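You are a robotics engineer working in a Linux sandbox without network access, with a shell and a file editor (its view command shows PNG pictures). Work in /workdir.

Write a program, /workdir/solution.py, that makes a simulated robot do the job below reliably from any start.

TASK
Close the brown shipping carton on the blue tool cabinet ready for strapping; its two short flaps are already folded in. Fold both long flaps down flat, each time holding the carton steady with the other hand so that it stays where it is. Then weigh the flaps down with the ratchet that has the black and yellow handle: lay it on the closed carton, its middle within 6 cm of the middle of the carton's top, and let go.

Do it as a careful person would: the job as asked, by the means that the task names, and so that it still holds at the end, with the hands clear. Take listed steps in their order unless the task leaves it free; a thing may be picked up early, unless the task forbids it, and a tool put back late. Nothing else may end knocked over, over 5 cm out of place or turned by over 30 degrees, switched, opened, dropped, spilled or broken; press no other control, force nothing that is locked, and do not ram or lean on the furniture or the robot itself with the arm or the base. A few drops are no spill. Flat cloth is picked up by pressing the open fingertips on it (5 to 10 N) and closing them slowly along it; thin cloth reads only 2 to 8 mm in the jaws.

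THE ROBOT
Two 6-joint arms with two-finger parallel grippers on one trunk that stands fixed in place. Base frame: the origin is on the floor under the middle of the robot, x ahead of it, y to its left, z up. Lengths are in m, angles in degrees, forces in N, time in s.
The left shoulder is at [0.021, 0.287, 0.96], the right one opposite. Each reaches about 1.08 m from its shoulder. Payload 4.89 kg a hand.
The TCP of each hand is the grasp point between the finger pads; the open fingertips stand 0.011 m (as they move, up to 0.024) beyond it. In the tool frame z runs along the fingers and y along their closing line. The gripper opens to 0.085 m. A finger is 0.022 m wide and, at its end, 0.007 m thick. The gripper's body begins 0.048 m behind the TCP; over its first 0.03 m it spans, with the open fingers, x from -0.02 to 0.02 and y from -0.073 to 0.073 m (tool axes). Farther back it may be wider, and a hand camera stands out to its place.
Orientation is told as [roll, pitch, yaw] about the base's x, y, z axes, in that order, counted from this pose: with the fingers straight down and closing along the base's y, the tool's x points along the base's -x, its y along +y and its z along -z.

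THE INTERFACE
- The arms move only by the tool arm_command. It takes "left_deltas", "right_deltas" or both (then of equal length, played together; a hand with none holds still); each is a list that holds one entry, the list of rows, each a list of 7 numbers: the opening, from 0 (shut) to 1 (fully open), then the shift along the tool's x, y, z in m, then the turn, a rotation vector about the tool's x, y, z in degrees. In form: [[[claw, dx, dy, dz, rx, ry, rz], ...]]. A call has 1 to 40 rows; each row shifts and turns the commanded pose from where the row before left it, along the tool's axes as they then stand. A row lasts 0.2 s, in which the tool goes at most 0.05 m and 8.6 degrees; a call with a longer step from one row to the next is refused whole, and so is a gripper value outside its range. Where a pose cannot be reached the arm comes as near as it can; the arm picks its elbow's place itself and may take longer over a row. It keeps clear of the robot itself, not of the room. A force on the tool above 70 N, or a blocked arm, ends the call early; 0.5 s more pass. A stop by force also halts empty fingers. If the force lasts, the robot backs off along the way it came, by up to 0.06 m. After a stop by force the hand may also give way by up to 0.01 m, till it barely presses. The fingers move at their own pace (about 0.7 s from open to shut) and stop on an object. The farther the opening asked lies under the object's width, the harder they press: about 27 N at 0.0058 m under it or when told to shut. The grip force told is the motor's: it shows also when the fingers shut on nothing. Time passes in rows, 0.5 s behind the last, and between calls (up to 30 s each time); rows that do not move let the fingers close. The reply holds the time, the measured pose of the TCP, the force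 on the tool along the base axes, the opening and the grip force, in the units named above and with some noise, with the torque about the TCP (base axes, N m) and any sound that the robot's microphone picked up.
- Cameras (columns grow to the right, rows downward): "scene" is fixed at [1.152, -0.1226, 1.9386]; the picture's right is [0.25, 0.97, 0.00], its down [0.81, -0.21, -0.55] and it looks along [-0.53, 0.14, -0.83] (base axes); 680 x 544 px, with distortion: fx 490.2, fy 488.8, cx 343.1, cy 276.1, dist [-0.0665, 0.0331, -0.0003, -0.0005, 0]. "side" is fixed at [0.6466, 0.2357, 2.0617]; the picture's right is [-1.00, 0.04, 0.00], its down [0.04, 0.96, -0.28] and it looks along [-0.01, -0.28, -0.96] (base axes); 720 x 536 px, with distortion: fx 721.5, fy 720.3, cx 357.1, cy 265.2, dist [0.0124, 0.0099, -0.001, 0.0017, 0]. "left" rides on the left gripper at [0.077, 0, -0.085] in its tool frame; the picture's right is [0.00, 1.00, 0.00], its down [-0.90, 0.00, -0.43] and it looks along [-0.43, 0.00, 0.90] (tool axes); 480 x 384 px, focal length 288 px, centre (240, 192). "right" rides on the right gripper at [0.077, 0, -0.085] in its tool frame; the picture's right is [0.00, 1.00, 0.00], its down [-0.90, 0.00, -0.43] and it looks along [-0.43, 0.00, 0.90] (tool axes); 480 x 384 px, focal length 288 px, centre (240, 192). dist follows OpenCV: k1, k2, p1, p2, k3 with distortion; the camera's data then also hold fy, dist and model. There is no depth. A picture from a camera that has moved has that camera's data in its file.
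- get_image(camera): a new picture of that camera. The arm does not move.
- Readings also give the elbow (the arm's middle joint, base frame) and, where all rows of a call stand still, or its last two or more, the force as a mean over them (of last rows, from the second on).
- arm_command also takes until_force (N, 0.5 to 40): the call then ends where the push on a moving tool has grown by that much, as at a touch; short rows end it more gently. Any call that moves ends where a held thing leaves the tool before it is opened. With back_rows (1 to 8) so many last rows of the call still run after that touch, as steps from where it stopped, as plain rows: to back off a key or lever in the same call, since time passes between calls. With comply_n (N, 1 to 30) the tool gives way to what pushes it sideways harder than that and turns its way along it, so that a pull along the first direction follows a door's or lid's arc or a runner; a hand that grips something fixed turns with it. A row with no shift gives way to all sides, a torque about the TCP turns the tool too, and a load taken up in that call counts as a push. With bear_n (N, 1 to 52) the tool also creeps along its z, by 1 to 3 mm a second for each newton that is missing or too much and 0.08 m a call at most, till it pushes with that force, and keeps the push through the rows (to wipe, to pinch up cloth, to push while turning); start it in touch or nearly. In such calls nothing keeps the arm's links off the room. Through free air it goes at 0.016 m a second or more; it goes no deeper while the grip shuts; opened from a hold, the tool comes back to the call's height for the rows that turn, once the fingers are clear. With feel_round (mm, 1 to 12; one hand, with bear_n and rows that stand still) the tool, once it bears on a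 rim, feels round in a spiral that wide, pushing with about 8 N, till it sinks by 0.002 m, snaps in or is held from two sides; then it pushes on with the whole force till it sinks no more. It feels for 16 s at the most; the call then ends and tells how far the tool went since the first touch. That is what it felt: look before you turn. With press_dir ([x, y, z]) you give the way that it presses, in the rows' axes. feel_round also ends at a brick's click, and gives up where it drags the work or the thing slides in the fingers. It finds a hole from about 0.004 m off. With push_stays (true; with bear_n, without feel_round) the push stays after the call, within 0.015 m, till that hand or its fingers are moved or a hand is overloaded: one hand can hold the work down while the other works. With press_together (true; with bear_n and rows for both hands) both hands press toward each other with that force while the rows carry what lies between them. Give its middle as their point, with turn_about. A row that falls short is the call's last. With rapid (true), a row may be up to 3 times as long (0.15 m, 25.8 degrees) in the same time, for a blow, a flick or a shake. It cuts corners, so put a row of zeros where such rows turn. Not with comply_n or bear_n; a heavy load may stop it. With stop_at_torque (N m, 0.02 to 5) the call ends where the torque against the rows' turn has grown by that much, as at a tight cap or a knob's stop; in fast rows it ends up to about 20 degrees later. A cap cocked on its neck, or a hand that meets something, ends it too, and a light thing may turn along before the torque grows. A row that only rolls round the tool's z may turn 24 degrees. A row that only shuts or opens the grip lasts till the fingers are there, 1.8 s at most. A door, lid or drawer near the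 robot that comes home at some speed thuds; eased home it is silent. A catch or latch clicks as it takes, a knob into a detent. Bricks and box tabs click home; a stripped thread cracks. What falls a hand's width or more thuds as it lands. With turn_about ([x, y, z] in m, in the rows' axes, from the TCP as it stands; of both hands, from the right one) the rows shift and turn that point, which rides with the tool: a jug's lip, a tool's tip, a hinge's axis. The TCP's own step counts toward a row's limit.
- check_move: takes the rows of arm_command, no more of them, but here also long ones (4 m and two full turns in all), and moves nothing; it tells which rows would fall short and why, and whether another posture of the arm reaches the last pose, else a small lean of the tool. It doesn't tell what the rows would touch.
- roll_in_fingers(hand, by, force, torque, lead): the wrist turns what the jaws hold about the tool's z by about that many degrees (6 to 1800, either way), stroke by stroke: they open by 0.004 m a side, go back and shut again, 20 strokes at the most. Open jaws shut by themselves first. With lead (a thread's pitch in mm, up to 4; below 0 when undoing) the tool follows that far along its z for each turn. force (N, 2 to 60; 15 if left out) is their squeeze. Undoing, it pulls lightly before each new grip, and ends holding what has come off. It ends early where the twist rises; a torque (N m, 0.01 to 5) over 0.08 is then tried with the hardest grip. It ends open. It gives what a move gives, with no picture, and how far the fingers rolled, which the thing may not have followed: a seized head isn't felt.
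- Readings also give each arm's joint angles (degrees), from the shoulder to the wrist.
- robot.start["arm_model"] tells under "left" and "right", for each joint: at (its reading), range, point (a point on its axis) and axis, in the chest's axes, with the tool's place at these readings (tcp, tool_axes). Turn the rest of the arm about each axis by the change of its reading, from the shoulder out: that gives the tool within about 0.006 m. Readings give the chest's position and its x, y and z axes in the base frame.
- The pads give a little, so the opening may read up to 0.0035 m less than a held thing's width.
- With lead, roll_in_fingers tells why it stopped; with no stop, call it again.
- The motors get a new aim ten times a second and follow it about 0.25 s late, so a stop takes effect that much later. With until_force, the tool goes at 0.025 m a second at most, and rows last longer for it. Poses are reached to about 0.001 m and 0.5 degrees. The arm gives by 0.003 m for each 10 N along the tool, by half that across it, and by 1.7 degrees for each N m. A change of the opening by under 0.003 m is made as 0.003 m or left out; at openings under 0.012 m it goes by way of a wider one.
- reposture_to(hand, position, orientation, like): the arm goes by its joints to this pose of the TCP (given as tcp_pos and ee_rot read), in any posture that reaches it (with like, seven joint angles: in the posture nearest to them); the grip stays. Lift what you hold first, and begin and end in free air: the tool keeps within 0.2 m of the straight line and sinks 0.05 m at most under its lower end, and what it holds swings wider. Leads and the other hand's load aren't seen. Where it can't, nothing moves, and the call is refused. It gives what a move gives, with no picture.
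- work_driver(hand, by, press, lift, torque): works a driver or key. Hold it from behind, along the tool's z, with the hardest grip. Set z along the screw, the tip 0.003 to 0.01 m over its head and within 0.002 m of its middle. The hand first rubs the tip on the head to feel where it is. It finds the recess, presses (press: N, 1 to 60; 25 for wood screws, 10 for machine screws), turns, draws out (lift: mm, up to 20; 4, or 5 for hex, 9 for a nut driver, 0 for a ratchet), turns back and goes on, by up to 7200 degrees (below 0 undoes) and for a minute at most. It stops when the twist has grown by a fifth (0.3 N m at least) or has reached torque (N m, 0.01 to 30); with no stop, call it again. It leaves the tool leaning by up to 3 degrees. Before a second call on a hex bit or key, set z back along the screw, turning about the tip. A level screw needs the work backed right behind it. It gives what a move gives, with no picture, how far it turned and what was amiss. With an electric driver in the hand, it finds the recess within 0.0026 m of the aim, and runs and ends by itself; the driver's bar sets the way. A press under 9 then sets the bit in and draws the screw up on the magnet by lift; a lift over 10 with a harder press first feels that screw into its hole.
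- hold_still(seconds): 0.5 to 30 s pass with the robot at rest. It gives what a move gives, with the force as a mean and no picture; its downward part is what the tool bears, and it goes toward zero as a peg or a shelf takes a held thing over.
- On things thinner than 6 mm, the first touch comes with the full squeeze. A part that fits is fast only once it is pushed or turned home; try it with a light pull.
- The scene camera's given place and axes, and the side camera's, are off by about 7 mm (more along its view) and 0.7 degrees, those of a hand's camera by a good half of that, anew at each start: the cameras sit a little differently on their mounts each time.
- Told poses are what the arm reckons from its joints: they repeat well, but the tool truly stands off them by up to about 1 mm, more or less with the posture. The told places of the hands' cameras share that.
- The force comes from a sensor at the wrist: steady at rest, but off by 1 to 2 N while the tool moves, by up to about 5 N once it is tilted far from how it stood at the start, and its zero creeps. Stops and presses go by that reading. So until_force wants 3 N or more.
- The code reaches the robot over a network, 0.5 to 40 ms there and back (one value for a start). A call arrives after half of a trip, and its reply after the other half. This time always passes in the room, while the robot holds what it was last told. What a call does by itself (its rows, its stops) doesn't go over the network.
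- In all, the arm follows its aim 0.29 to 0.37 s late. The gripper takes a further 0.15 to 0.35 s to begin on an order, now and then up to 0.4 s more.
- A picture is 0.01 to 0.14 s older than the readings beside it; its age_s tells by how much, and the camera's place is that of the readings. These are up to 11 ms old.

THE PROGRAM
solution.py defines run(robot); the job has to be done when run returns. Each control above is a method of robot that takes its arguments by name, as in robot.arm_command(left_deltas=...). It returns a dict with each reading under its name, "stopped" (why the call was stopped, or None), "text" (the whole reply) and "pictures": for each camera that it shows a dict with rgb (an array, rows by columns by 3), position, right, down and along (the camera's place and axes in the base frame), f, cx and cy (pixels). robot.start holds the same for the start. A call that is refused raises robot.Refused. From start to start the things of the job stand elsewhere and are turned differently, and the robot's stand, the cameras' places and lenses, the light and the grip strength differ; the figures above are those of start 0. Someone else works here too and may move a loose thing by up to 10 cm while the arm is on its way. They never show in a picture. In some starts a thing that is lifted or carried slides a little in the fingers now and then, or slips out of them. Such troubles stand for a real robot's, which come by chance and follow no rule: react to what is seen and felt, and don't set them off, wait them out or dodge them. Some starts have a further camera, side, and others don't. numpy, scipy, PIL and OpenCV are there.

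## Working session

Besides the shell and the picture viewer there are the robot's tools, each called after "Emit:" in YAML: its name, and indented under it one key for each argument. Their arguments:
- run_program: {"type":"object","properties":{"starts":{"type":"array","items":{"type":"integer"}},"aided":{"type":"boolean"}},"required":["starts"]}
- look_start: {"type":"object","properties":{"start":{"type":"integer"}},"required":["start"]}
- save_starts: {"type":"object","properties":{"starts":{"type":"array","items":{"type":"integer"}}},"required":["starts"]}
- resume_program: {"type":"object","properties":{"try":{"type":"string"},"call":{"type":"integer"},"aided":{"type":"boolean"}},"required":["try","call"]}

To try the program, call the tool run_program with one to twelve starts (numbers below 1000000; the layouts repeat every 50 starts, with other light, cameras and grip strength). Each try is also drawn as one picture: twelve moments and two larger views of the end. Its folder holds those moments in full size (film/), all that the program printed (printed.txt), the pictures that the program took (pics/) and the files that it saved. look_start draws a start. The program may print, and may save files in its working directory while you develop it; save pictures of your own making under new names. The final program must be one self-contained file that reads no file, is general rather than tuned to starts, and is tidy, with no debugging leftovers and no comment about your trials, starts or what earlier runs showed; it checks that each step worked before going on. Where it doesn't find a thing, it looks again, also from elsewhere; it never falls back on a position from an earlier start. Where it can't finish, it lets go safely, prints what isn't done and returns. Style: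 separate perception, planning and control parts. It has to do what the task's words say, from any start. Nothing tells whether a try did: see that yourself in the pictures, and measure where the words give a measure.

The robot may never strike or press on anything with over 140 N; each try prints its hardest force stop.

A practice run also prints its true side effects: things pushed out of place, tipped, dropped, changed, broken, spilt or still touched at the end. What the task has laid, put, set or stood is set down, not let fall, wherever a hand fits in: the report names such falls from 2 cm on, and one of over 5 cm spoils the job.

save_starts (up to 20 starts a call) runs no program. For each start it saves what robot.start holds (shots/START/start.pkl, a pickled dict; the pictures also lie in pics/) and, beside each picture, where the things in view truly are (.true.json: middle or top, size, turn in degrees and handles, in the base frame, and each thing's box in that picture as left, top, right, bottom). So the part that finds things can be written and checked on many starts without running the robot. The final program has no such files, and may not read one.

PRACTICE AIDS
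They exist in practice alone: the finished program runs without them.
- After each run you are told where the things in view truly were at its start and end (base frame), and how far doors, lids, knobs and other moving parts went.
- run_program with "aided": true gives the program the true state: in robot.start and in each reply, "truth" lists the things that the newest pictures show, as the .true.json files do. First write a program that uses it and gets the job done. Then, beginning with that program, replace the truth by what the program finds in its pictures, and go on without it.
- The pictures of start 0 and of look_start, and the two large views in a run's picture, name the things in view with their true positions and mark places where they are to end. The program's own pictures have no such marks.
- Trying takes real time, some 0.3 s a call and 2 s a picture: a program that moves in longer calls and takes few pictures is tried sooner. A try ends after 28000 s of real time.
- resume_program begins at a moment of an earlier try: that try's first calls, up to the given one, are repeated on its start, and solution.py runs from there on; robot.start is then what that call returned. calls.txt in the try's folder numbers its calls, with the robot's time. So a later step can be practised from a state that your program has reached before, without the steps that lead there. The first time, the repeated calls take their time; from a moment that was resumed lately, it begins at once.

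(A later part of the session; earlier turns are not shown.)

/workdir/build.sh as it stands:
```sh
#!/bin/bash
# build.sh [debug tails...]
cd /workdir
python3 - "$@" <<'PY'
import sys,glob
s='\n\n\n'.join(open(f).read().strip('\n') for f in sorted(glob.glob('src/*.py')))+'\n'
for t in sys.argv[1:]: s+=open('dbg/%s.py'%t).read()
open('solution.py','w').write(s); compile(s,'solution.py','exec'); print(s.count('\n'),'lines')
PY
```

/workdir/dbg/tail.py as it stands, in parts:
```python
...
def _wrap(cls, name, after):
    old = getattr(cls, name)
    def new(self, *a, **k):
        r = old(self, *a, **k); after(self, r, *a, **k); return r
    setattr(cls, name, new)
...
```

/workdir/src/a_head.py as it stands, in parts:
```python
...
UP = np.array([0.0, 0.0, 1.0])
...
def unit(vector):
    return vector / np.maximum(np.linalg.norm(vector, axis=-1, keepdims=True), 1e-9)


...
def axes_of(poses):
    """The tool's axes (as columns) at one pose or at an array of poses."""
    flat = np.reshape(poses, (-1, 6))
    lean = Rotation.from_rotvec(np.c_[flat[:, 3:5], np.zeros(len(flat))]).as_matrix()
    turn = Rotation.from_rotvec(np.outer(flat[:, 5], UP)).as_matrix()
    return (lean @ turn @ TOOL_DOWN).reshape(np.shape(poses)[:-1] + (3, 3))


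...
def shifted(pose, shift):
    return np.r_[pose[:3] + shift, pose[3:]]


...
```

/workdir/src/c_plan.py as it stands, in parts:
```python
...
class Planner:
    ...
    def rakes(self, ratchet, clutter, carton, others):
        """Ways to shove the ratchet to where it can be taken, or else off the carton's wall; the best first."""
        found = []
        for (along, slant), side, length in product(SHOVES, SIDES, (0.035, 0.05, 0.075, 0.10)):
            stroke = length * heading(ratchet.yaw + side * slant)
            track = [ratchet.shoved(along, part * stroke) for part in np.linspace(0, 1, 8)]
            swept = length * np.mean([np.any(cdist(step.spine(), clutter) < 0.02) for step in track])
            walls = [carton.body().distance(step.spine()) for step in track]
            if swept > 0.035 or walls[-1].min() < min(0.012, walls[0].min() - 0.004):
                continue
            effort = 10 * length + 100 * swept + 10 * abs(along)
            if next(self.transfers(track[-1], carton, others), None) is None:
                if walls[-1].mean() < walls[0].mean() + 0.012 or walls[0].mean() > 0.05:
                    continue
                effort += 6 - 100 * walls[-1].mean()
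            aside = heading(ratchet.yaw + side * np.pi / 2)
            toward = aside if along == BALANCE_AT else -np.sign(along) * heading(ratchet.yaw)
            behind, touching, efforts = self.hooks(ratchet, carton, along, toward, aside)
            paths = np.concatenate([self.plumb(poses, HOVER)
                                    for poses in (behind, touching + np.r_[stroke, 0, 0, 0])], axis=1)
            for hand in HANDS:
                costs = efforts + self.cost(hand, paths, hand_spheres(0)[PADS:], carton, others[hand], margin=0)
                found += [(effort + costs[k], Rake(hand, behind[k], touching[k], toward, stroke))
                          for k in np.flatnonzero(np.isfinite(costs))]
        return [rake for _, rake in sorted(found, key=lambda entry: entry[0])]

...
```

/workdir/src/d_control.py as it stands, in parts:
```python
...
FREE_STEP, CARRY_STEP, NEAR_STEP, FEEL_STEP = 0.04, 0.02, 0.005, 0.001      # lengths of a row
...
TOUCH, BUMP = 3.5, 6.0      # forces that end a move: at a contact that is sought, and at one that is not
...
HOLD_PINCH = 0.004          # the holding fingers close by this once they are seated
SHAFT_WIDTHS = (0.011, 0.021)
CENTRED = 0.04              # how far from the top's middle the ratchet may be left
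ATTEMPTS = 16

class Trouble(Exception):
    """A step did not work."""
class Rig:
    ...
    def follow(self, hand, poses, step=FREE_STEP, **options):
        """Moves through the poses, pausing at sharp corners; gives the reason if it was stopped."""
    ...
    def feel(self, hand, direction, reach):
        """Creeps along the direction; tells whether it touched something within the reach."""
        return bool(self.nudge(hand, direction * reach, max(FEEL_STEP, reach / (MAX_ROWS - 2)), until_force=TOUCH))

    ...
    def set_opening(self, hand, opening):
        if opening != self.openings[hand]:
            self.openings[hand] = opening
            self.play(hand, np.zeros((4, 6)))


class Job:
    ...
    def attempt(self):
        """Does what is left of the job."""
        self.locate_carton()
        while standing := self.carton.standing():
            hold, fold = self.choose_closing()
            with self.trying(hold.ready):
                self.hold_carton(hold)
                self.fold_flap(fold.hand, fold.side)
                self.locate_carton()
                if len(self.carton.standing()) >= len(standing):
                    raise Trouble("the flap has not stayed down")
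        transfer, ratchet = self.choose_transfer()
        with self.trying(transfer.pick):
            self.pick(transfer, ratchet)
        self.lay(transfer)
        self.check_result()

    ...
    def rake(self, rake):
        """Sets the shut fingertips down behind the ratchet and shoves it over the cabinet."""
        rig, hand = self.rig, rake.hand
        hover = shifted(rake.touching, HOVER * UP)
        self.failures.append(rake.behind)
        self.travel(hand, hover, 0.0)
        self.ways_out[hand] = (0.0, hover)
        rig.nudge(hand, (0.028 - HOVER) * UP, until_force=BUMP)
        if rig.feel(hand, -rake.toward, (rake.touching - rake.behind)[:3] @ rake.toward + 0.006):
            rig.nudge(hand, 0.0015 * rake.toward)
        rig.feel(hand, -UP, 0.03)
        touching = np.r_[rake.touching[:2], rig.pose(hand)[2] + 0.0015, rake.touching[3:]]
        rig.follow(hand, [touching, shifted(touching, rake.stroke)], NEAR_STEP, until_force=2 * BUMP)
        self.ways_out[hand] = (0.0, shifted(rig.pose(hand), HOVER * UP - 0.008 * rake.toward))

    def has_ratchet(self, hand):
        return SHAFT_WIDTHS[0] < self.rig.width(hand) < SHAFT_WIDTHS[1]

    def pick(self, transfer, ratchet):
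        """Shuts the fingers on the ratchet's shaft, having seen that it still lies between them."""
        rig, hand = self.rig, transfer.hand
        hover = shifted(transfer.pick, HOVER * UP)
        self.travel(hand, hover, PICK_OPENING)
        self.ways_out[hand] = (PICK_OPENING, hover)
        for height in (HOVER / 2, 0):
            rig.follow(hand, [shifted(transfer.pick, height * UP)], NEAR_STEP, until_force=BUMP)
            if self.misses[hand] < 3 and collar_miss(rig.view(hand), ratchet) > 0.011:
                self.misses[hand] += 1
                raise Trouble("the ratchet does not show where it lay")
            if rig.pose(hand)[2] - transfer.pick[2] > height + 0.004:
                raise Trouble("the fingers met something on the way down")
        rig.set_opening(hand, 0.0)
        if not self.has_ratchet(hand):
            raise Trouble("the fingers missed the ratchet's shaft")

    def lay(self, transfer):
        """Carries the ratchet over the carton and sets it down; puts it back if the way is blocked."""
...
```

```bash
cd /workdir; sed -n 135,185p src/c_plan.py; cat src/b_see.py
```

```text
class Planner:
    """Chooses poses and ways that are in reach and clear of carton, furniture and the other arm."""

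    def __init__(self, start):
        chest = np.array(start["chest position"])
        self.arms = {hand: Arm(start["arm_model"][hand], chest) for hand in HANDS}
        self.mast = Box(chest, np.eye(3), np.array([0.08, 0.04, 1.0]))

    def cost(self, hand, paths, shape, carton, other, margin=0.008, avoid=()):
        """One cost for each path of poses: infinite if out of reach or too near anything.

        `shape` holds the spheres of the hand, `other` those of the other arm.
        """
        slack, spheres = self.arms[hand].posture(paths, shape)
        reached = slack > np.radians(8)
        centres, radii = spheres[reached, :, :3], spheres[reached, :, 3]
        x, y, z = np.moveaxis(centres - carton.foot[2] * UP, -1, 0)
        gaps = [box.distance(centres) for box in (*carton.boxes(), self.mast, *avoid)]
        room = (np.min(gaps + [np.where(x > FURNITURE_FROM, z, np.inf)], axis=0) - radii).min(axis=1)
        flank = (np.max([FURNITURE_FROM - x, FLANK[0] - np.abs(y), z - FLANK[1]], axis=0) - radii).min(axis=1)
        apart = (cdist(centres.reshape(-1, 3), other[:, :3]) - other[:, 3]).min(axis=1)
        apart = (apart.reshape(radii.shape) - radii).min(axis=1)
        strain = 3 * sum(np.maximum(0, 1 - value / ample) ** 2 for value, ample in
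                         ((slack[reached], np.radians(40)), (room, 0.03), (apart, 0.10), (flank + 0.04, 0.04)))
        costs = np.full(len(slack), np.inf)
        costs[reached] = np.where((room > margin) & (apart > 0.025), strain, np.inf)
        return costs.reshape(np.shape(paths)[:-1]).max(axis=-1)

    def route(self, hand, start, goal, opening, carton, other):
        """Poses that lead from start to goal through free air, or None. A cramped start is left upward."""
        arm, shape = self.arms[hand], hand_spheres(opening)
        start, goal = arm.unwound(start), arm.unwound(goal)
        ways = [[start, goal]]
        for height in carton.foot[2] + np.array([0.28, 0.36, 0.44]):
            over = [shifted(pose, max(0, height - pose[2]) * UP) for pose in (start, goal)]
            halfway = (over[0] + over[1]) / 2
            ways.append([start, *over, goal])
            ways.append([start, over[0], halfway * [1, 1, 1, 0, 0, 1], over[1], goal])
            ways.append([start, over[0], np.r_[self.station(hand, carton), 0, 0, halfway[5]], over[1], goal])
        costs = []
        for index, way in enumerate(ways):
            strains = self.cost(hand, densify(way, 0.02)[:, None], shape, carton, other, margin=0.004)
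            cramped = max(1, np.argmax(np.isfinite(strains)))
            costs.append(0.05 * index + cramped + strains[cramped:].max() if index or cramped == 1 else np.inf)
        best = int(np.argmin(costs))
        return ways[best][1:] if np.isfinite(costs[best]) else None

    # --- looking

# =============================================================================
# Perception
# =============================================================================

CARDBOARD = np.array([0.205, 0.28])     # log(R/G) and log(G/B), against the picture's grey
GLARE = 235                             # brighter colours are washed out
FIXED_CAMERA_ERROR = np.array([0.006, 0.006, 0.010, 0.010, 0.010, 0.010])
HAND_CAMERA_ERROR = 0.5 * FIXED_CAMERA_ERROR


def sample(image, pixels, outside=0.0):
    """The image's values at an array of pixels of shape (rows, columns, 2)."""
    return cv2.remap(image, pixels.astype(np.float32), None, cv2.INTER_LINEAR,
                     borderMode=cv2.BORDER_CONSTANT, borderValue=outside)


class View:
    """One picture with its camera, sorted into cardboard, yellow and what the robot hides."""

    def __init__(self, camera, picture, robot_spheres):
        self.camera = camera
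        self.eye = np.array(picture["position"], float)
        self.axes = np.array([picture["right"], picture["down"], picture["along"]], float)
        self.focal = np.array([picture["f"], picture.get("fy", picture["f"])])
        self.centre = np.array([picture["cx"], picture["cy"]])
        self.distortion = np.array(picture.get("dist", np.zeros(5)), float)
        self.error = HAND_CAMERA_ERROR if camera in HANDS else FIXED_CAMERA_ERROR
        self.correction = np.zeros(6)       # shift and turn of the camera, in its own axes
        self._sort_colours(picture["rgb"].astype(np.float32))
        self._find_hidden(robot_spheres)

    def _sort_colours(self, rgb):
        glare = rgb[..., :2].min(axis=2) > GLARE
        rgb = cv2.GaussianBlur(rgb * np.float32(np.clip(100 / (rgb.mean() + 1), 1, 8)), (0, 0), 0.9) + 6
        self.logs = np.log(rgb)
        tint = -np.diff(self.logs, axis=2)
        brightness = rgb.max(axis=2)
        plain, grey = tint[::3, ::3][np.abs(brightness[::3, ::3] - 140) < 105], np.zeros(2)
        for radius in (0.19, 0.12, 0.08):
            near = plain[np.linalg.norm(plain - grey, axis=1) < radius]
            grey = np.median(near, axis=0) if len(near) > 200 else grey
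        tint = tint - grey
        brown = tint @ CARDBOARD / (CARDBOARD @ CARDBOARD)
        astray = np.linalg.norm(tint - brown[..., None] * CARDBOARD, axis=2)
        self.cardboard = ((brown > 0.5) & (astray < 0.15)).astype(np.float32)
        self.warmth = (rgb[..., 0] - rgb[..., 2] * np.exp(grey.sum())).astype(np.float32)
        yellow = (tint[..., 1] > 0.3) & (tint[..., 1] - tint[..., 0] > 0.27) & (tint[..., 0] > -0.05)
        yellow = (yellow & (brightness > 55) | glare & (tint[..., 1] > 0.15)).astype(np.uint8)
        self.yellow = yellow | glare & cv2.morphologyEx(yellow, cv2.MORPH_CLOSE, np.ones((41, 41)))

    def _find_hidden(self, spheres):
        height, width = self.cardboard.shape
        grid = np.stack(np.meshgrid(np.arange(1.5, width, 4), np.arange(1.5, height, 4)), axis=-1)
        offsets = spheres[:, :3] - self.eye
        distance = np.linalg.norm(offsets, axis=1)
        apart = distance > spheres[:, 3] + 0.015
        grazing = np.sqrt(distance[apart] ** 2 - spheres[apart, 3] ** 2)
        hit = (self.rays(grid.reshape(-1, 2)) @ offsets[apart].T > grazing).any(axis=1)
        self.visible = 1 - cv2.resize(hit.reshape(grid.shape[:2]).astype(np.float32), (width, height))

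    def project(self, points, correction=None):
        """The pixels of the points."""
        correction = self.correction if correction is None else correction
        local = (points - self.eye) @ self.axes.T - correction[:3]
        local = local - np.cross(correction[3:], local)
        flat = np.clip(local[..., :2] / np.maximum(local[..., 2:], 0.02), -3, 3)
        square = np.minimum(np.sum(flat ** 2, axis=-1, keepdims=True), 1)
        k1, k2 = self.distortion[:2]
        return self.centre + self.focal * flat * (1 + k1 * square + k2 * square ** 2)

    def rays(self, pixels):
        seen = flat = (pixels - self.centre) / self.focal
        k1, k2 = self.distortion[:2]
        for _ in range(4):
            square = np.minimum(np.sum(flat ** 2, axis=1, keepdims=True), 1)
            flat = seen / (1 + k1 * square + k2 * square ** 2)
        local = np.c_[flat, np.ones(len(flat))]
        return unit((local + np.cross(self.correction[3:], local)) @ self.axes)

    def on_level(self, pixels, height):
        """The points at that height which the pixels show."""
        eye, rays = self.eye + self.correction[:3] @ self.axes, self.rays(pixels)
        return eye + rays * (height - eye[2]) / np.minimum(rays[:, 2:], -0.05)

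    def silhouette(self, carton):
        mask = np.zeros(self.cardboard.shape, np.uint8)
        for box in carton.boxes():
            corners = np.round(self.project(box.corners()) * 8).astype(np.int32)
            cv2.fillConvexPoly(mask, cv2.convexHull(corners), 1, shift=3)
        return mask


# --- the carton

def carton_guesses(views, height):
    """Rough poses: where a carton's footprint best fits the space that looks brown from everywhere."""
    cell = 0.012
    xs, ys = np.arange(0.15, 1.3, cell), np.arange(-0.8, 0.8, cell)
    grid = np.stack(np.meshgrid(xs, ys, [0.0], indexing="ij"), axis=-1)[:, :, 0]
    brown, plain = np.zeros((2,) + grid.shape[:2], np.float32)
    for view, level in product(views, height + np.array([0.02, 0.09, 0.16])):
        pixels = view.project(grid + level * UP)
        seen, cardboard = sample(view.visible, pixels), sample(view.cardboard, pixels)
        brown += seen * cardboard
        plain += seen * (1 - cardboard)
    evidence = (brown - 2.5 * plain) / (brown + plain + 1)
    span = np.arange(-18, 19) * cell
    offsets = np.stack(np.meshgrid(span, span, [0.0], indexing="ij"), axis=-1)[:, :, 0]
    peaks = []
    for yaw in np.radians(range(0, 180, 10)):
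        footprint = Carton(-0.05 * UP, yaw, (0, 0)).body().distance(offsets) < 0
        score = cv2.filter2D(evidence, -1, (footprint / footprint.sum()).astype(np.float32))
        row, column = np.unravel_index(np.argmax(score), score.shape)
        peaks.append((score[row, column], Carton(np.array([xs[row], ys[column], height]), yaw, (1.0, 1.0))))
    guesses = []
    for _, peak in sorted(peaks, key=lambda peak: -peak[0]):
        if all(abs(wrap(2 * (peak.yaw - guess.yaw))) > np.radians(50) for guess in guesses):
            guesses.append(peak)
    return guesses[:4]


def outline(view, carton, reach):
    """Samples of the carton's outline and the brown region's edge beside each.

    Gives the samples as weights of the carton's corners, and for each the outward
    direction in the picture and the pixel at which the edge was found.
    """
    corners = np.concatenate([box.corners() for box in carton.boxes()])
    pixels = view.project(corners)
    weights, normals = [], []
    for first in range(0, len(corners), 8):
        own = pixels[first:first + 8]
        hull = first + cv2.convexHull(own.astype(np.float32), returnPoints=False).ravel()
        for a, b in zip(hull, np.roll(hull, -1)):
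            normal = unit(np.array([[0, 1], [-1, 0]]) @ (pixels[b] - pixels[a]))
            normal *= np.sign(normal @ (pixels[a] - own.mean(axis=0)))
            count = int(np.linalg.norm(corners[b] - corners[a]) / 0.012)
            for part in np.linspace(0, 1, count + 2)[1:-1]:
                weights.append(np.eye(len(corners))[a] * (1 - part) + np.eye(len(corners))[b] * part)
                normals.append(normal)
    weights, normals = np.array(weights), np.array(normals)
    points = view.project(weights @ corners)
    steps = np.arange(-reach - 4, reach + 5)
    lines = points[:, None] + steps[:, None] * normals[:, None]

    covered = sample(view.silhouette(carton).astype(np.float32), lines)
    free = (covered[:, steps >= 2][:, :6].max(axis=1) < 0.5) & (covered[:, steps == -3][:, 0] > 0.5)
    cardboard, warmth, visible = (sample(image, lines) for image in (view.cardboard, view.warmth, view.visible))
    border = (cardboard[:, :-8] - cardboard[:, 8:] > 0.8) & (np.minimum(visible[:, :-8], visible[:, 8:]) > 0.99)
    drop = (warmth[:, 3:-5] - warmth[:, 5:-3]) / np.maximum(warmth[:, :-8], 5)
    strength = border * np.minimum(drop, 1) * (1 - 0.5 * np.abs(steps[4:-4]) / reach)
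    best = strength.argmax(axis=1)
    found = free & (strength.max(axis=1) > 0.1)
    edges = points + steps[4:-4][best, None] * normals
    return weights[found], normals[found], edges[found]


def align_carton(views, carton, height_error, reaches):
    """The carton moved onto the edges in the views; corrects the views' cameras along with it."""
    def moved(change):
        return Carton(carton.foot + change[:3], carton.yaw + change[3],
                      tuple(np.maximum(0, np.add(carton.rises, change[4:]))))

    def corners(change):
        return np.concatenate([box.corners() for box in moved(change).boxes()])

    nudges = 1e-4 * np.eye(6)
    for reach in reaches:
        spread = np.concatenate([[0.05, 0.05, height_error, 0.3, 0.15, 0.15]] + [view.error for view in views])
        offset = np.concatenate([np.zeros(6)] + [view.correction for view in views])
        rows, targets = [np.diag(1 / spread)], [-offset / spread]
        base, nudged = corners(np.zeros(6)), [corners(nudge) for nudge in nudges]
        for index, view in enumerate(views, 1):
            weights, normals, edges = outline(view, carton, reach)
            pixels = view.project(weights @ base)
            variants = [view.project(weights @ other) for other in nudged]
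            variants += [view.project(weights @ base, view.correction + nudge) for nudge in nudges]
            slopes = np.sum((variants - pixels) * normals, axis=2).T / 1e-4
            miss = np.sum((edges - pixels) * normals, axis=1)
            trust = 0.3 / np.sqrt(1 + (3 * miss / reach) ** 2)
            block = np.zeros((len(miss), len(spread)))
            block[:, :6], block[:, 6 * index:6 * index + 6] = slopes[:, :6], slopes[:, 6:]
            rows.append(block * trust[:, None])
            targets.append(miss * trust)
        step = np.linalg.lstsq(np.concatenate(rows), np.concatenate(targets), rcond=None)[0].reshape(-1, 6)
        carton = moved(step[0])
        for view, change in zip(views, step[1:]):
            view.correction = view.correction + change
    return carton


def best_rises(views, carton):
    """The carton with each long flap at the rise that covers most brown and least else.

    Where the views leave that open, as with a flap seen edge on, the rise stays as it was.
    """
    gains = [view.visible * (2 * view.cardboard - 1) * np.sum((view.eye - carton.top) ** 2)
             / view.focal.prod() for view in views]

    def area(trial):
        return sum(np.vdot(gain, view.silhouette(trial)) for gain, view in zip(gains, views))

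    for side in SIDES:
        rises = np.radians(range(0, 130, 8))
        areas = [area(carton.with_rise(side, rise)) for rise in rises]
        carton = carton.with_rise(side, rises[np.argmax(areas - 0.002 * np.abs(rises - carton.rise(side)))])
    return carton


def agreement(views, carton):
    """From 0 to 1: how far the carton's outline has brown just inside and none just outside."""
    inside, outside, seen = 0.0, 0.0, np.ones(2)
    for view in views:
        mask = view.silhouette(carton)
        inner, outer = (cv2.distanceTransform(image, cv2.DIST_L2, 3) for image in (mask, 1 - mask))
        bands = [view.visible * ((depth > 2) & (depth < 7)) for depth in (inner, outer)]
        inside += np.sum(bands[0] * view.cardboard)
        outside += np.sum(bands[1] * view.cardboard)
        seen += [band.sum() for band in bands]
    return (inside / seen[0] - outside / seen[1]) * min(1, seen[0] / 2500)


def find_carton(views, known=None, level=None):
    """The carton as the views show it, or None.

    `known` is where it was last seen, `level` the height that it stands at if that has been felt.
    """
    height, height_error = (level, 1e-5) if level else (CABINET_HEIGHT, 0.02)

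    def fit(guess):
        for view in views:
            view.correction = np.zeros(6)
        carton = replace(guess, foot=np.r_[guess.foot[:2], height])
        carton = align_carton(views, carton, height_error, (30, 20, 12, 8, 5, 4))
        carton = align_carton(views, best_rises(views, carton), height_error, (12, 8, 5, 4, 3))
        return agreement(views, carton), carton, [view.correction for view in views]

    fits = [fit(known)] if known else []
    if not fits or fits[0][0] < 0.88:
        for guess in carton_guesses(views, height):
            if known:
                guess = replace(known, foot=guess.foot, yaw=known.yaw + wrap(2 * (guess.yaw - known.yaw)) / 2)
            fits.append(fit(best_rises(views, guess)))
            if fits[-1][0] >= 0.88:
                break
    score, carton, corrections = max(fits, key=lambda entry: entry[0])
    for view, correction in zip(views, corrections):
        view.correction = correction if score > 0.7 else np.zeros(6)
    return carton if score > 0.7 else None


# --- the ratchet

def yellow_spots(view):
    """The middles and the areas, in pixels, of the largest yellow patches."""
    mask = cv2.morphologyEx(view.yellow, cv2.MORPH_CLOSE, np.ones((3, 3)))
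    hulls = [cv2.convexHull(contour) for contour in cv2.findContours(mask, cv2.RETR_EXTERNAL, cv2.CHAIN_APPROX_SIMPLE)[0]]
    spots = [(cv2.moments(hull), cv2.arcLength(hull, True)) for hull in hulls]
    spots = [(m["m00"] + rim / 2 + 1, m["m10"] / m["m00"], m["m01"] / m["m00"]) for m, rim in spots if m["m00"] >= 2]
    spots = np.reshape(sorted(spots, reverse=True)[:25], (-1, 3))
    return spots[:, 1:], spots[:, 0]


def ratchet_likeness(view, ratchet):
    """How well the view shows a dark grip behind the collar and a shaft before it; 0 if not at all."""
    def colours(first, last, asides):
        points = np.array([[ratchet.point(along, HANDLE_HEIGHT) + aside * heading(ratchet.yaw + np.pi / 2)
                            for aside in asides] for along in np.linspace(first, last, 10)])
        return sample(view.logs, view.project(points), outside=4.0)

    def standing_out(first, last):
        body, ground = colours(first, last, (-0.004, 0, 0.004)), colours(first, last, (-0.024, 0.024))
        contrast = np.linalg.norm(body[:, :, None] - ground[:, None], axis=3).min(axis=2).max(axis=1)
        return np.minimum(contrast, 1).mean()

    grip = colours(CAP_AT + 0.018, COLLAR_AT - 0.022, (-0.003, 0, 0.003))[..., 0].mean()
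    collar = colours(COLLAR_AT - 0.003, COLLAR_AT + 0.003, (-0.003, 0, 0.003))[..., 0].mean()
    if collar - grip < (0.1 if collar > np.log(GLARE) else 0.35):
        return 0.0
    beyond_collar = standing_out(COLLAR_AT + 0.022, RATCHET_HALF - 0.008)
    beyond_cap = standing_out(CAP_AT - 0.09, CAP_AT - 0.02)
    return max(0.0, beyond_collar - beyond_cap)


def find_ratchet(view, carton):
    """The ratchet on the cabinet or on the carton, from its two yellow parts; or None."""
    middles, areas = yellow_spots(view)
    if len(middles) < 2:
        return None
    best, best_score = None, 0.12
    for level in (carton.foot[2], carton.top[2]):
        spots = view.on_level(middles, level + HANDLE_HEIGHT)
        sizes = np.sqrt(areas) * ((spots - view.eye) @ view.axes[2]) / view.focal[0]
        for cap, collar in permutations(np.flatnonzero((sizes > 0.006) & (sizes < 0.04)), 2):
            span = spots[collar] - spots[cap]
            stretch = np.linalg.norm(span) / (COLLAR_AT - CAP_AT) - 1
            if abs(stretch) > 0.2:
                continue
            middle = spots[collar] - COLLAR_AT * unit(span) - HANDLE_HEIGHT * UP
            apart = carton.body().distance(np.r_[middle[:2], carton.top[2]])
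            if not (apart < 0.01 if level == carton.top[2] else 0.006 < apart < 0.5):
                continue
            ratchet = Ratchet(middle, np.arctan2(span[1], span[0]))
            score = ratchet_likeness(view, ratchet) * (1 - 3 * abs(stretch))
            if score > best_score:
                best, best_score = ratchet, score
    return best


def collar_miss(view, ratchet):
    """How far, across the line of sight, the nearest yellow patch is from the ratchet's collar."""
    middles, areas = yellow_spots(view)
    sight = ratchet.point(COLLAR_AT, HANDLE_HEIGHT) - view.eye
    large = np.sqrt(areas) * (sight @ view.axes[2]) / view.focal[0] > 0.008
    return np.linalg.norm(np.cross(view.rays(middles[large]), sight), axis=1).min(initial=np.inf)


def clutter(view, ratchet, carton):
    """Points about the ratchet at which the view shows something lighter than the cabinet's mat."""
    span = np.arange(-0.24, 0.24, 0.004)
    points = ratchet.middle + np.stack(np.meshgrid(span, span, [0.0]), axis=-1)[:, :, 0]
    pixels = view.project(points)
    apart = np.linalg.norm(points[:, :, None] - ratchet.spine(), axis=3).min(axis=2)
    shown = cv2.erode(sample(view.visible * (1 - view.silhouette(carton)), pixels), np.ones((5, 5))) > 0.99
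    light = sample(view.logs[..., 2], pixels)
    mat = np.median(light[(apart > 0.02) & (apart < 0.05)])
    odd = (light - mat > 0.9) | (cv2.morphologyEx(light, cv2.MORPH_TOPHAT, np.ones((11, 11))) > 0.5)
    odd = cv2.morphologyEx(odd.astype(np.uint8), cv2.MORPH_OPEN, np.ones((2, 2))) > 0
    return points[odd & shown & (apart > 0.036)]
```

```bash
cd /workdir; ls dbg runs; cat dbg/tail.py; cat dbg/rakelog.py; cat dbg/wall.py; cat dbg/drop.py; cat lg.py; cat t_rake.py; cat dev.py
```

```text
dbg:
drop.py
heldtest.py
rakelog.py
tail.py
wall.py

runs:
003_start6
004_start12
005_start6
006_start6
007_start11
007_start14
007_start6
008_start1
009_start0
010_start2
010_start3
010_start4
010_start5
010_start6
010_start7
011_start0
011_start10
011_start8
012_start11
012_start13
012_start15
012_start9
013_start11
013_start17
013_start19
013_start9
014_start12
014_start14
014_start16
014_start17
015_start18
015_start20
015_start22
015_start24
015_start26
015_start27
015_start30
015_start34
015_start36
015_start39
020_start21
020_start23
020_start9
021_start64
021_start74
021_start77
021_start89
022_start77
023_start89
024_start77
025_start89


# ---- debug tail (development only)
import time as _time
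np.set_printoptions(precision=1, suppress=True, linewidth=200)
_LOG = []
def _log(*a):
    _LOG.append(' '.join(str(x) for x in a)); open('log.txt', 'w').write('\n'.join(_LOG) + '\n')
def _truth(rig):
    t = rig.reading.get('truth') or []
    _T.update({x['name'].replace('empty shipping ', ''): x for x in t})
    return _T
_T = {}
def _wrap(cls, name, after):
    old = getattr(cls, name)
    def new(self, *a, **k):
        r = old(self, *a, **k); after(self, r, *a, **k); return r
    setattr(cls, name, new)
def _t(rig): return '[%.0f]' % rig.reading['time_s']
def _after_survey(job, r):
    c = job.carton; T = _truth(job.rig); e = ''
    if c is None: _log(_t(job.rig), 'survey none'); return
    if 'carton' in T:
        e = np.r_[(c.foot - np.r_[T['carton']['centre'][:2], 0.96]) * 1000, np.degrees(wrap(2 * (c.yaw - np.radians(T['carton']['yaw']))) / 2)]
    _log(_t(job.rig), 'survey', r, c.foot * 1000, '%.1f' % np.degrees(c.yaw), np.degrees(c.rises), 'agr %.2f' % agreement(job.views, c), 'err', e,
         [T[k].get('now') for k in ('carton front flap', 'carton back flap', 'carton left flap', 'carton right flap') if k in T], 'F', [job.rig.reading[h + '_ft_force'] for h in HANDS])
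_wrap(Job, 'survey', _after_survey)
_wrap(Rig, 'view', lambda rig, r, cam: _truth(rig))
def _after_play(rig, r, hand, steps, **k):
    p = rig.pose(hand)
    _log('   ', _t(rig), 'play', hand, len(steps), [*k.values()][:1] or '', p[:3] * 1000, np.degrees(p[3:]), 'w %.1f' % (1000 * rig.width(hand)), 'F', rig.reading[hand + '_ft_force'], 'o', rig.reading[OTHER[hand] + '_ft_force'], rig.reading[OTHER[hand] + '_grip_force'], (r or '')[:70])
_wrap(Rig, 'play', _after_play)
_wrap(Rig, 'force', lambda rig, r, hand: _log('    force', hand, r))
_wrap(Job, 'hold_carton', lambda job, r, hold: _log(_t(job.rig), 'held', hold.hand, 'off seat', (job.rig.pose(hold.hand) - hold.seated)[:3] * 1000, 'inward', hold.inward, 'tilt %.0f' % np.degrees(np.hypot(*hold.seated[3:5]))))
_wrap(Job, 'fold_flap', lambda job, r, hand, side: _log(_t(job.rig), 'folded', hand, side, 'level %.4f' % job.level, 'tilt %.0f' % np.degrees(np.hypot(*job.rig.pose(hand)[3:5])), 'holder F', job.rig.reading[OTHER[hand] + '_ft_force']))
_find = find_ratchet
def find_ratchet(view, carton):
    q = _find(view, carton); e = ''
    if q is not None and 'ratchet' in _T:
        yaw = np.radians(_T['ratchet']['yaw']); d = (q.middle - _T['ratchet']['centre']) * 1000
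        e = np.r_[d @ heading(yaw), d @ heading(yaw + np.pi / 2), np.degrees(wrap(q.yaw - yaw))]
    _log('  ratchet', view.camera, q and (q.middle * 1000, '%.0f' % np.degrees(q.yaw)), 'err', e)
    return q
_collar = collar_miss
def collar_miss(view, r):
    q = _collar(view, r); _log('  collar', '%.1f' % (q * 1000)); return q
_print = print
def print(*a):
    _log('PRINT', *a); _print(*a)

_wrap(Job, 'rake', lambda job, r, k: _log('PRINT rake', k.hand[0], 'lean %.0f' % np.degrees(np.hypot(*k.behind[3:5])), 'cos %.1f' % (unit(k.stroke) @ k.toward), 'len %.0f' % (1000 * np.linalg.norm(k.stroke))))

_WALLS = [0.011]
_choose = Job.choose_transfer
def _wall_choose(self):
    """test: pushes the ratchet against the carton's wall"""
    if not _WALLS: return _choose(self)
    d = _WALLS.pop(0); rig, c, P = self.rig, self.carton, self.planner
    r = self.look_at(self.locate_ratchet().middle, 0.28)
    v = r.middle - c.foot; a, b = v @ c.along / HALF_LENGTH, v @ c.across / HALF_WIDTH
    n, h = (np.sign(a) * c.along, HALF_LENGTH) if abs(a) > abs(b) else (np.sign(b) * c.across, HALF_WIDTH)
    aside = heading(r.yaw + np.pi / 2); aside = aside * np.sign(aside @ n)
    behind, touching, eff = P.hooks(r, c, BALANCE_AT - 0.008, -aside, aside)
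    stroke = -n * ((r.point(BALANCE_AT, 0) - c.foot) @ n - h - d)
    paths = np.concatenate([P.plumb(p, HOVER) for p in (behind, touching + np.r_[stroke, 0, 0, 0])], axis=1)
    best = min([(cost, hand, k) for hand in HANDS for k, cost in enumerate(eff + P.cost(hand, paths, hand_spheres(0)[PADS:], c, rig.others()[hand], margin=0))
                if np.isfinite(cost) and self.promising(hand, behind[k], shifted(behind[k], HOVER * UP), 0.0)])
    _, hand, k = best; hover = shifted(behind[k], HOVER * UP)
    self.travel(hand, hover, 0.0); rig.follow(hand, [behind[k]], NEAR_STEP, until_force=BUMP)
    rig.follow(hand, [touching[k], shifted(touching[k], stroke)], NEAR_STEP, until_force=7.0)
    self.ways_out[hand] = (0.0, shifted(rig.pose(hand), 0.08 * UP + 0.02 * n)); self.back_off(); self.stand_back(c)
    rig.view('side'); t = _T.get('ratchet', {})
    _log('PRINT wall', '%.3f' % c.body().distance(np.r_[t['centre'][:2], 1.05]), 'rel yaw %.0f' % np.degrees(wrap(np.radians(t['yaw']) - np.arctan2(n[1], n[0]) - np.pi / 2)), t.get('tilt'))
    raise Trouble("test wall")
Job.choose_transfer = _wall_choose
_wrap(Job, 'rake', lambda job, r, k: _log('PRINT rake', k.hand[0], 'lean %.0f' % np.degrees(np.hypot(*k.behind[3:5])), 'cos %.1f' % (unit(k.stroke) @ k.toward), 'len %.0f' % (1000 * np.linalg.norm(k.stroke))))

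_DROPS = [0.03, 0.015, 0.005, -0.005]
_lay = Job.lay
def _drop_lay(self, transfer):
    if not _DROPS: return _lay(self, transfer)
    d = _DROPS.pop(0); hand = transfer.hand
    way = densify(transfer.way[1:], 0.003)
    pts = np.c_[way[:, :2], np.full(len(way), self.carton.foot[2] + 0.09)]
    k = int(np.argmax(self.carton.body().distance(pts) < d))
    self.rig.follow(hand, list(transfer.way[:2]) + list(way[:k + 1:6]) + [way[k]], CARRY_STEP)
    self.rig.set_opening(hand, 0.04); self.rig.force(hand)
    self.ways_out[hand] = (0.0, way[k])
    self.rig.view('side'); r = _T.get('ratchet', {})
    _log('PRINT drop', d, 'wall %.3f' % self.carton.body().distance(np.r_[r['centre'][:2], 1.05]), 'rel yaw %.0f' % np.degrees(wrap(np.radians(r['yaw']) - self.carton.yaw)), r.get('tilt'), r.get('foot_top_z'))
    raise Trouble("test drop")
Job.lay = _drop_lay
import sys,glob,re
for d in sorted(glob.glob('runs/%s*'%sys.argv[1]),key=lambda d:int(d.split('start')[1])):
    L=open(d+'/log.txt').read().split('\n'); out=[]; un=None; bias=None
    for k,l in enumerate(L):
        if l.startswith('    force') : 
            f=[float(x) for x in re.findall(r'-?\d+\.\d*',l)]
            if "[6.0]" in L[k-1]: bias=f
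        if ' held ' in l and 'off seat' in l:
            inw=[float(x) for x in re.findall(r'-?\d+\.\d*',l.split('inward')[1])][:3]
            off=[float(x) for x in re.findall(r'-?\d+\.\d*',l.split('off seat')[1])][:3]
            out.append('| %s t%s seat %.0f,%.0f F %.1f,%.1f'%(l.split()[2][0],l.split()[-1],sum(a*b for a,b in zip(inw,off)),off[2],-sum(a*(b-c) for a,b,c in zip(inw,f,bias)),f[2]-bias[2]))
        if ' folded ' in l and 'level' in l:
            g=[float(x) for x in re.findall(r'-?\d+\.\d*',l.split('holder F')[1])]
            out.append('>%.1f,%.1f lv %.1f'%(-sum(a*(b-c) for a,b,c in zip(inw,g,bias)),g[2]-bias[2],1000*float(l.split('level')[1].split()[0])-960))
        if l.startswith('  ratchet') and 'play' in L[k-1]: out.append('R'+re.sub(r'\s+',' ',l.split('err')[1]).strip())
        if l.startswith('  collar'): out.append('c'+re.sub(r'\s+',' ',l[9:]).replace(' 0. ]',']'))
        if l.startswith('PRINT'): out.append('**'+l[6:].replace('Setback: ','')[:38])
    print(d.split('start')[1],*out)
import dev,time,sys,numpy as np
m=dev.load('ac'); np.set_printoptions(precision=3,suppress=True,linewidth=200); NO=np.zeros((0,3))
def test(i,q):
    s,th=dev.shot(i); c,r=dev.truth(m,th); P=m.Planner(s); c=m.replace(c,rises=(0,0))
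    oth={h:P.arms[m.OTHER[h]].spheres(P.watch(m.OTHER[h],c,c.top),0.085) for h in m.HANDS}
    q=q(c,r); t=time.time(); o=''
    for _ in range(4):
        if next(P.transfers(q,c,oth),None): return o+'T(%.0fs)'%(time.time()-t)
        R=P.rakes(q,NO,c,oth)
        R=next((k for k in R if P.route(k.hand,P.watch(k.hand,c,c.top),m.shifted(k.touching,m.HOVER*m.UP),0,c,oth[k.hand]) is not None),None)
        if R is None: return o+'NONE'
        a=R.stroke@m.heading(q.yaw); along=m.BALANCE_AT if abs(a)<1e-3 else -np.sign(a)*m.RATCHET_HALF
        o+='%s%.0f,%.0f>'%('s' if abs(a)<1e-3 else 'e',np.degrees(np.hypot(*R.behind[3:5])),100*np.linalg.norm(R.stroke)); q=q.shoved(along,R.stroke)
    return o+'LOOP'
if len(sys.argv)<3: print([test(0,lambda c,r:m.Ratchet(np.array([x,-0.217,0.96]),np.radians(105))) for x in (0.93,0.969,1.0,1.03)])
for i in map(int,sys.argv[1].split(',')):
    def q(c,r,d,f):
        v=r.middle-c.foot; a,b=v@c.along/m.HALF_LENGTH,v@c.across/m.HALF_WIDTH
        if abs(a)>abs(b): return m.Ratchet(c.point(np.sign(a)*(m.HALF_LENGTH+d),0,0),c.yaw+np.pi/2+f)
        return m.Ratchet(c.point(0,np.sign(b)*(m.HALF_WIDTH+d),0),c.yaw+f)
    print(i,*[test(i,lambda c,r:q(c,r,d,f)) for d,f in ((0.008,0),(0.013,np.pi),(0.02,0),(0.03,np.pi),(0.05,0))],flush=True)
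import pickle,json,glob,sys,types
import numpy as np
def load(parts='abc'):
    src=''.join(open(f).read() for f in sorted(glob.glob('/workdir/src/*.py')) if f.split('/')[-1][0] in parts)
    open('/tmp/sol_dev.py','w').write(src)
    m=types.ModuleType('sol'); sys.modules['sol']=m; exec(compile(src,'/tmp/sol_dev.py','exec'),m.__dict__); return m
def shot(i):
    s=pickle.load(open(f'/workdir/shots/{i}/start.pkl','rb')); th={}
    for f in glob.glob(f'/workdir/shots/{i}/pics/*.true.json'):
        for t in json.load(open(f))['things']: th[t['name']]=t
    return s,th
def truth(m,th):
    c=th['empty shipping carton']; r=th['ratchet']
    return m.Carton(np.array(c['centre'][:2]+[0.96]),np.radians(c['yaw']),(np.radians(54.8),)*2), m.Ratchet(np.array(r['centre'][:2]+[0.96]),np.radians(r['yaw']))
```

```bash
cd /workdir; cp -r src /tmp/src_v3; python3 - <<'E'
import re
p='src/d_control.py'; s=open(p).read()
s=s.replace("""            self.pick(transfer, ratchet)
        self.lay(transfer)
""","""            self.pick(transfer, ratchet)
            self.lay(transfer)
""")
s=s.replace("""        rig.set_opening(hand, 0.0)
        if not self.has_ratchet(hand):
            raise Trouble("the fingers missed""","""        if abs(axes_of(transfer.pick)[2, 1]) > 0.1:     # one finger is higher: narrower, both reach deeper
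            rig.set_opening(hand, SNUG_OPENING)
            rig.feel(hand, -UP, 0.008)
        rig.set_opening(hand, 0.0)
        if not self.has_ratchet(hand):
            raise Trouble("the fingers missed""")
s=s.replace("""SHAFT_WIDTHS = (0.011, 0.021)
""","""SHAFT_WIDTHS = (0.011, 0.021)
SNUG_OPENING = 0.028        # the fingers just clear the shaft
""")
s=s.replace("""        rig.follow(hand, [touching, shifted(touching, rake.stroke)], NEAR_STEP, until_force=2 * BUMP)""",
"""        rig.follow(hand, [touching, shifted(touching, rake.stroke + 0.003 * UP)], NEAR_STEP, until_force=2 * BUMP)""")
open(p,'w').write(s)
p='src/c_plan.py'; s=open(p).read()
s=s.replace("""            effort = 10 * length + 100 * swept + 10 * abs(along)
""","""            effort = 10 * length + 100 * swept + 10 * abs(along) + 25 * stroke @ unit(ratchet.middle * [1, 1, 0])
""")
open(p,'w').write(s)
E
./build.sh tail rakelog
```

```text
1396 lines
```

Emit:
resume_program:
  try: "021_start77"
  call: 88
  aided: true

```text
start 77: the program ran to its end; ended at 318 s after 58 calls; force stops 0; side effects: none; picture: runs/026_start77/film.png
truly, at the start (base frame, m): empty shipping carton middle [0.848, 0.058, 1.051], turned -166.0 degrees; empty shipping carton front flap middle [0.828, 0.135, 1.192], turned to -35.2 degrees (shut -90.0, open 60.0); empty shipping carton back flap middle [0.868, -0.02, 1.192], turned to -35.2 degrees (shut -90.0, open 60.0); ratchet middle [0.884, -0.152, 0.976], turned 175.0 degrees
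truly, at the end (base frame, m): empty shipping carton middle [0.85, 0.057, 1.051], turned -166.0 degrees; empty shipping carton front flap middle [0.836, 0.111, 1.147], turned to -90.0 degrees (shut -90.0, open 60.0); empty shipping carton back flap middle [0.864, 0.002, 1.147], turned to -90.0 degrees (shut -90.0, open 60.0); ratchet middle [0.851, 0.051, 1.165], turned -116.0 degrees
truly, parts that move: empty shipping carton front flap turns from -90 (shut) to 60 (open) degrees: -35.2 at the start, -90 to -35.2 on the way, -90 at the end; empty shipping carton back flap turns from -90 (shut) to 60 (open) degrees: -35.2 at the start, -90 to -35.2 on the way, -90 at the end; empty shipping carton right flap turns from -90 (shut) to 60 (open) degrees: -90 at the start, -90 to -90 on the way, -90 at the end; empty shipping carton left flap turns from -90 (shut) to 60 (open) degrees: -90 at the start, -90 to -90 on the way, -90 at the end; top tool cabinet drawer slides from 0 (shut) to 375 (open) mm: 0 at the start, 0 to 0 on the way, 0 at the end; second tool cabinet drawer slides from 0 (shut) to 375 (open) mm: 0 at the start, 0 to 0 on the way, 0 at the end; third tool cabinet drawer slides from 0 (shut) to 375 (open) mm: 0 at the start, 0 to 0 on the way, 0 at the end
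Setback: the ratchet had to be shoved to where it can be taken.
Setback: the ratchet had to be shoved to where it can be taken.
Done: the carton is closed and the ratchet lies on it.
```

```bash
cd /workdir; cat > dbg/noside.py <<'E'

_wrap(Rig, '__init__', lambda rig, r, *a: setattr(rig, 'cameras', [c for c in rig.cameras if c != 'side']))
E
./build.sh tail rakelog noside
```

```text
1398 lines
```

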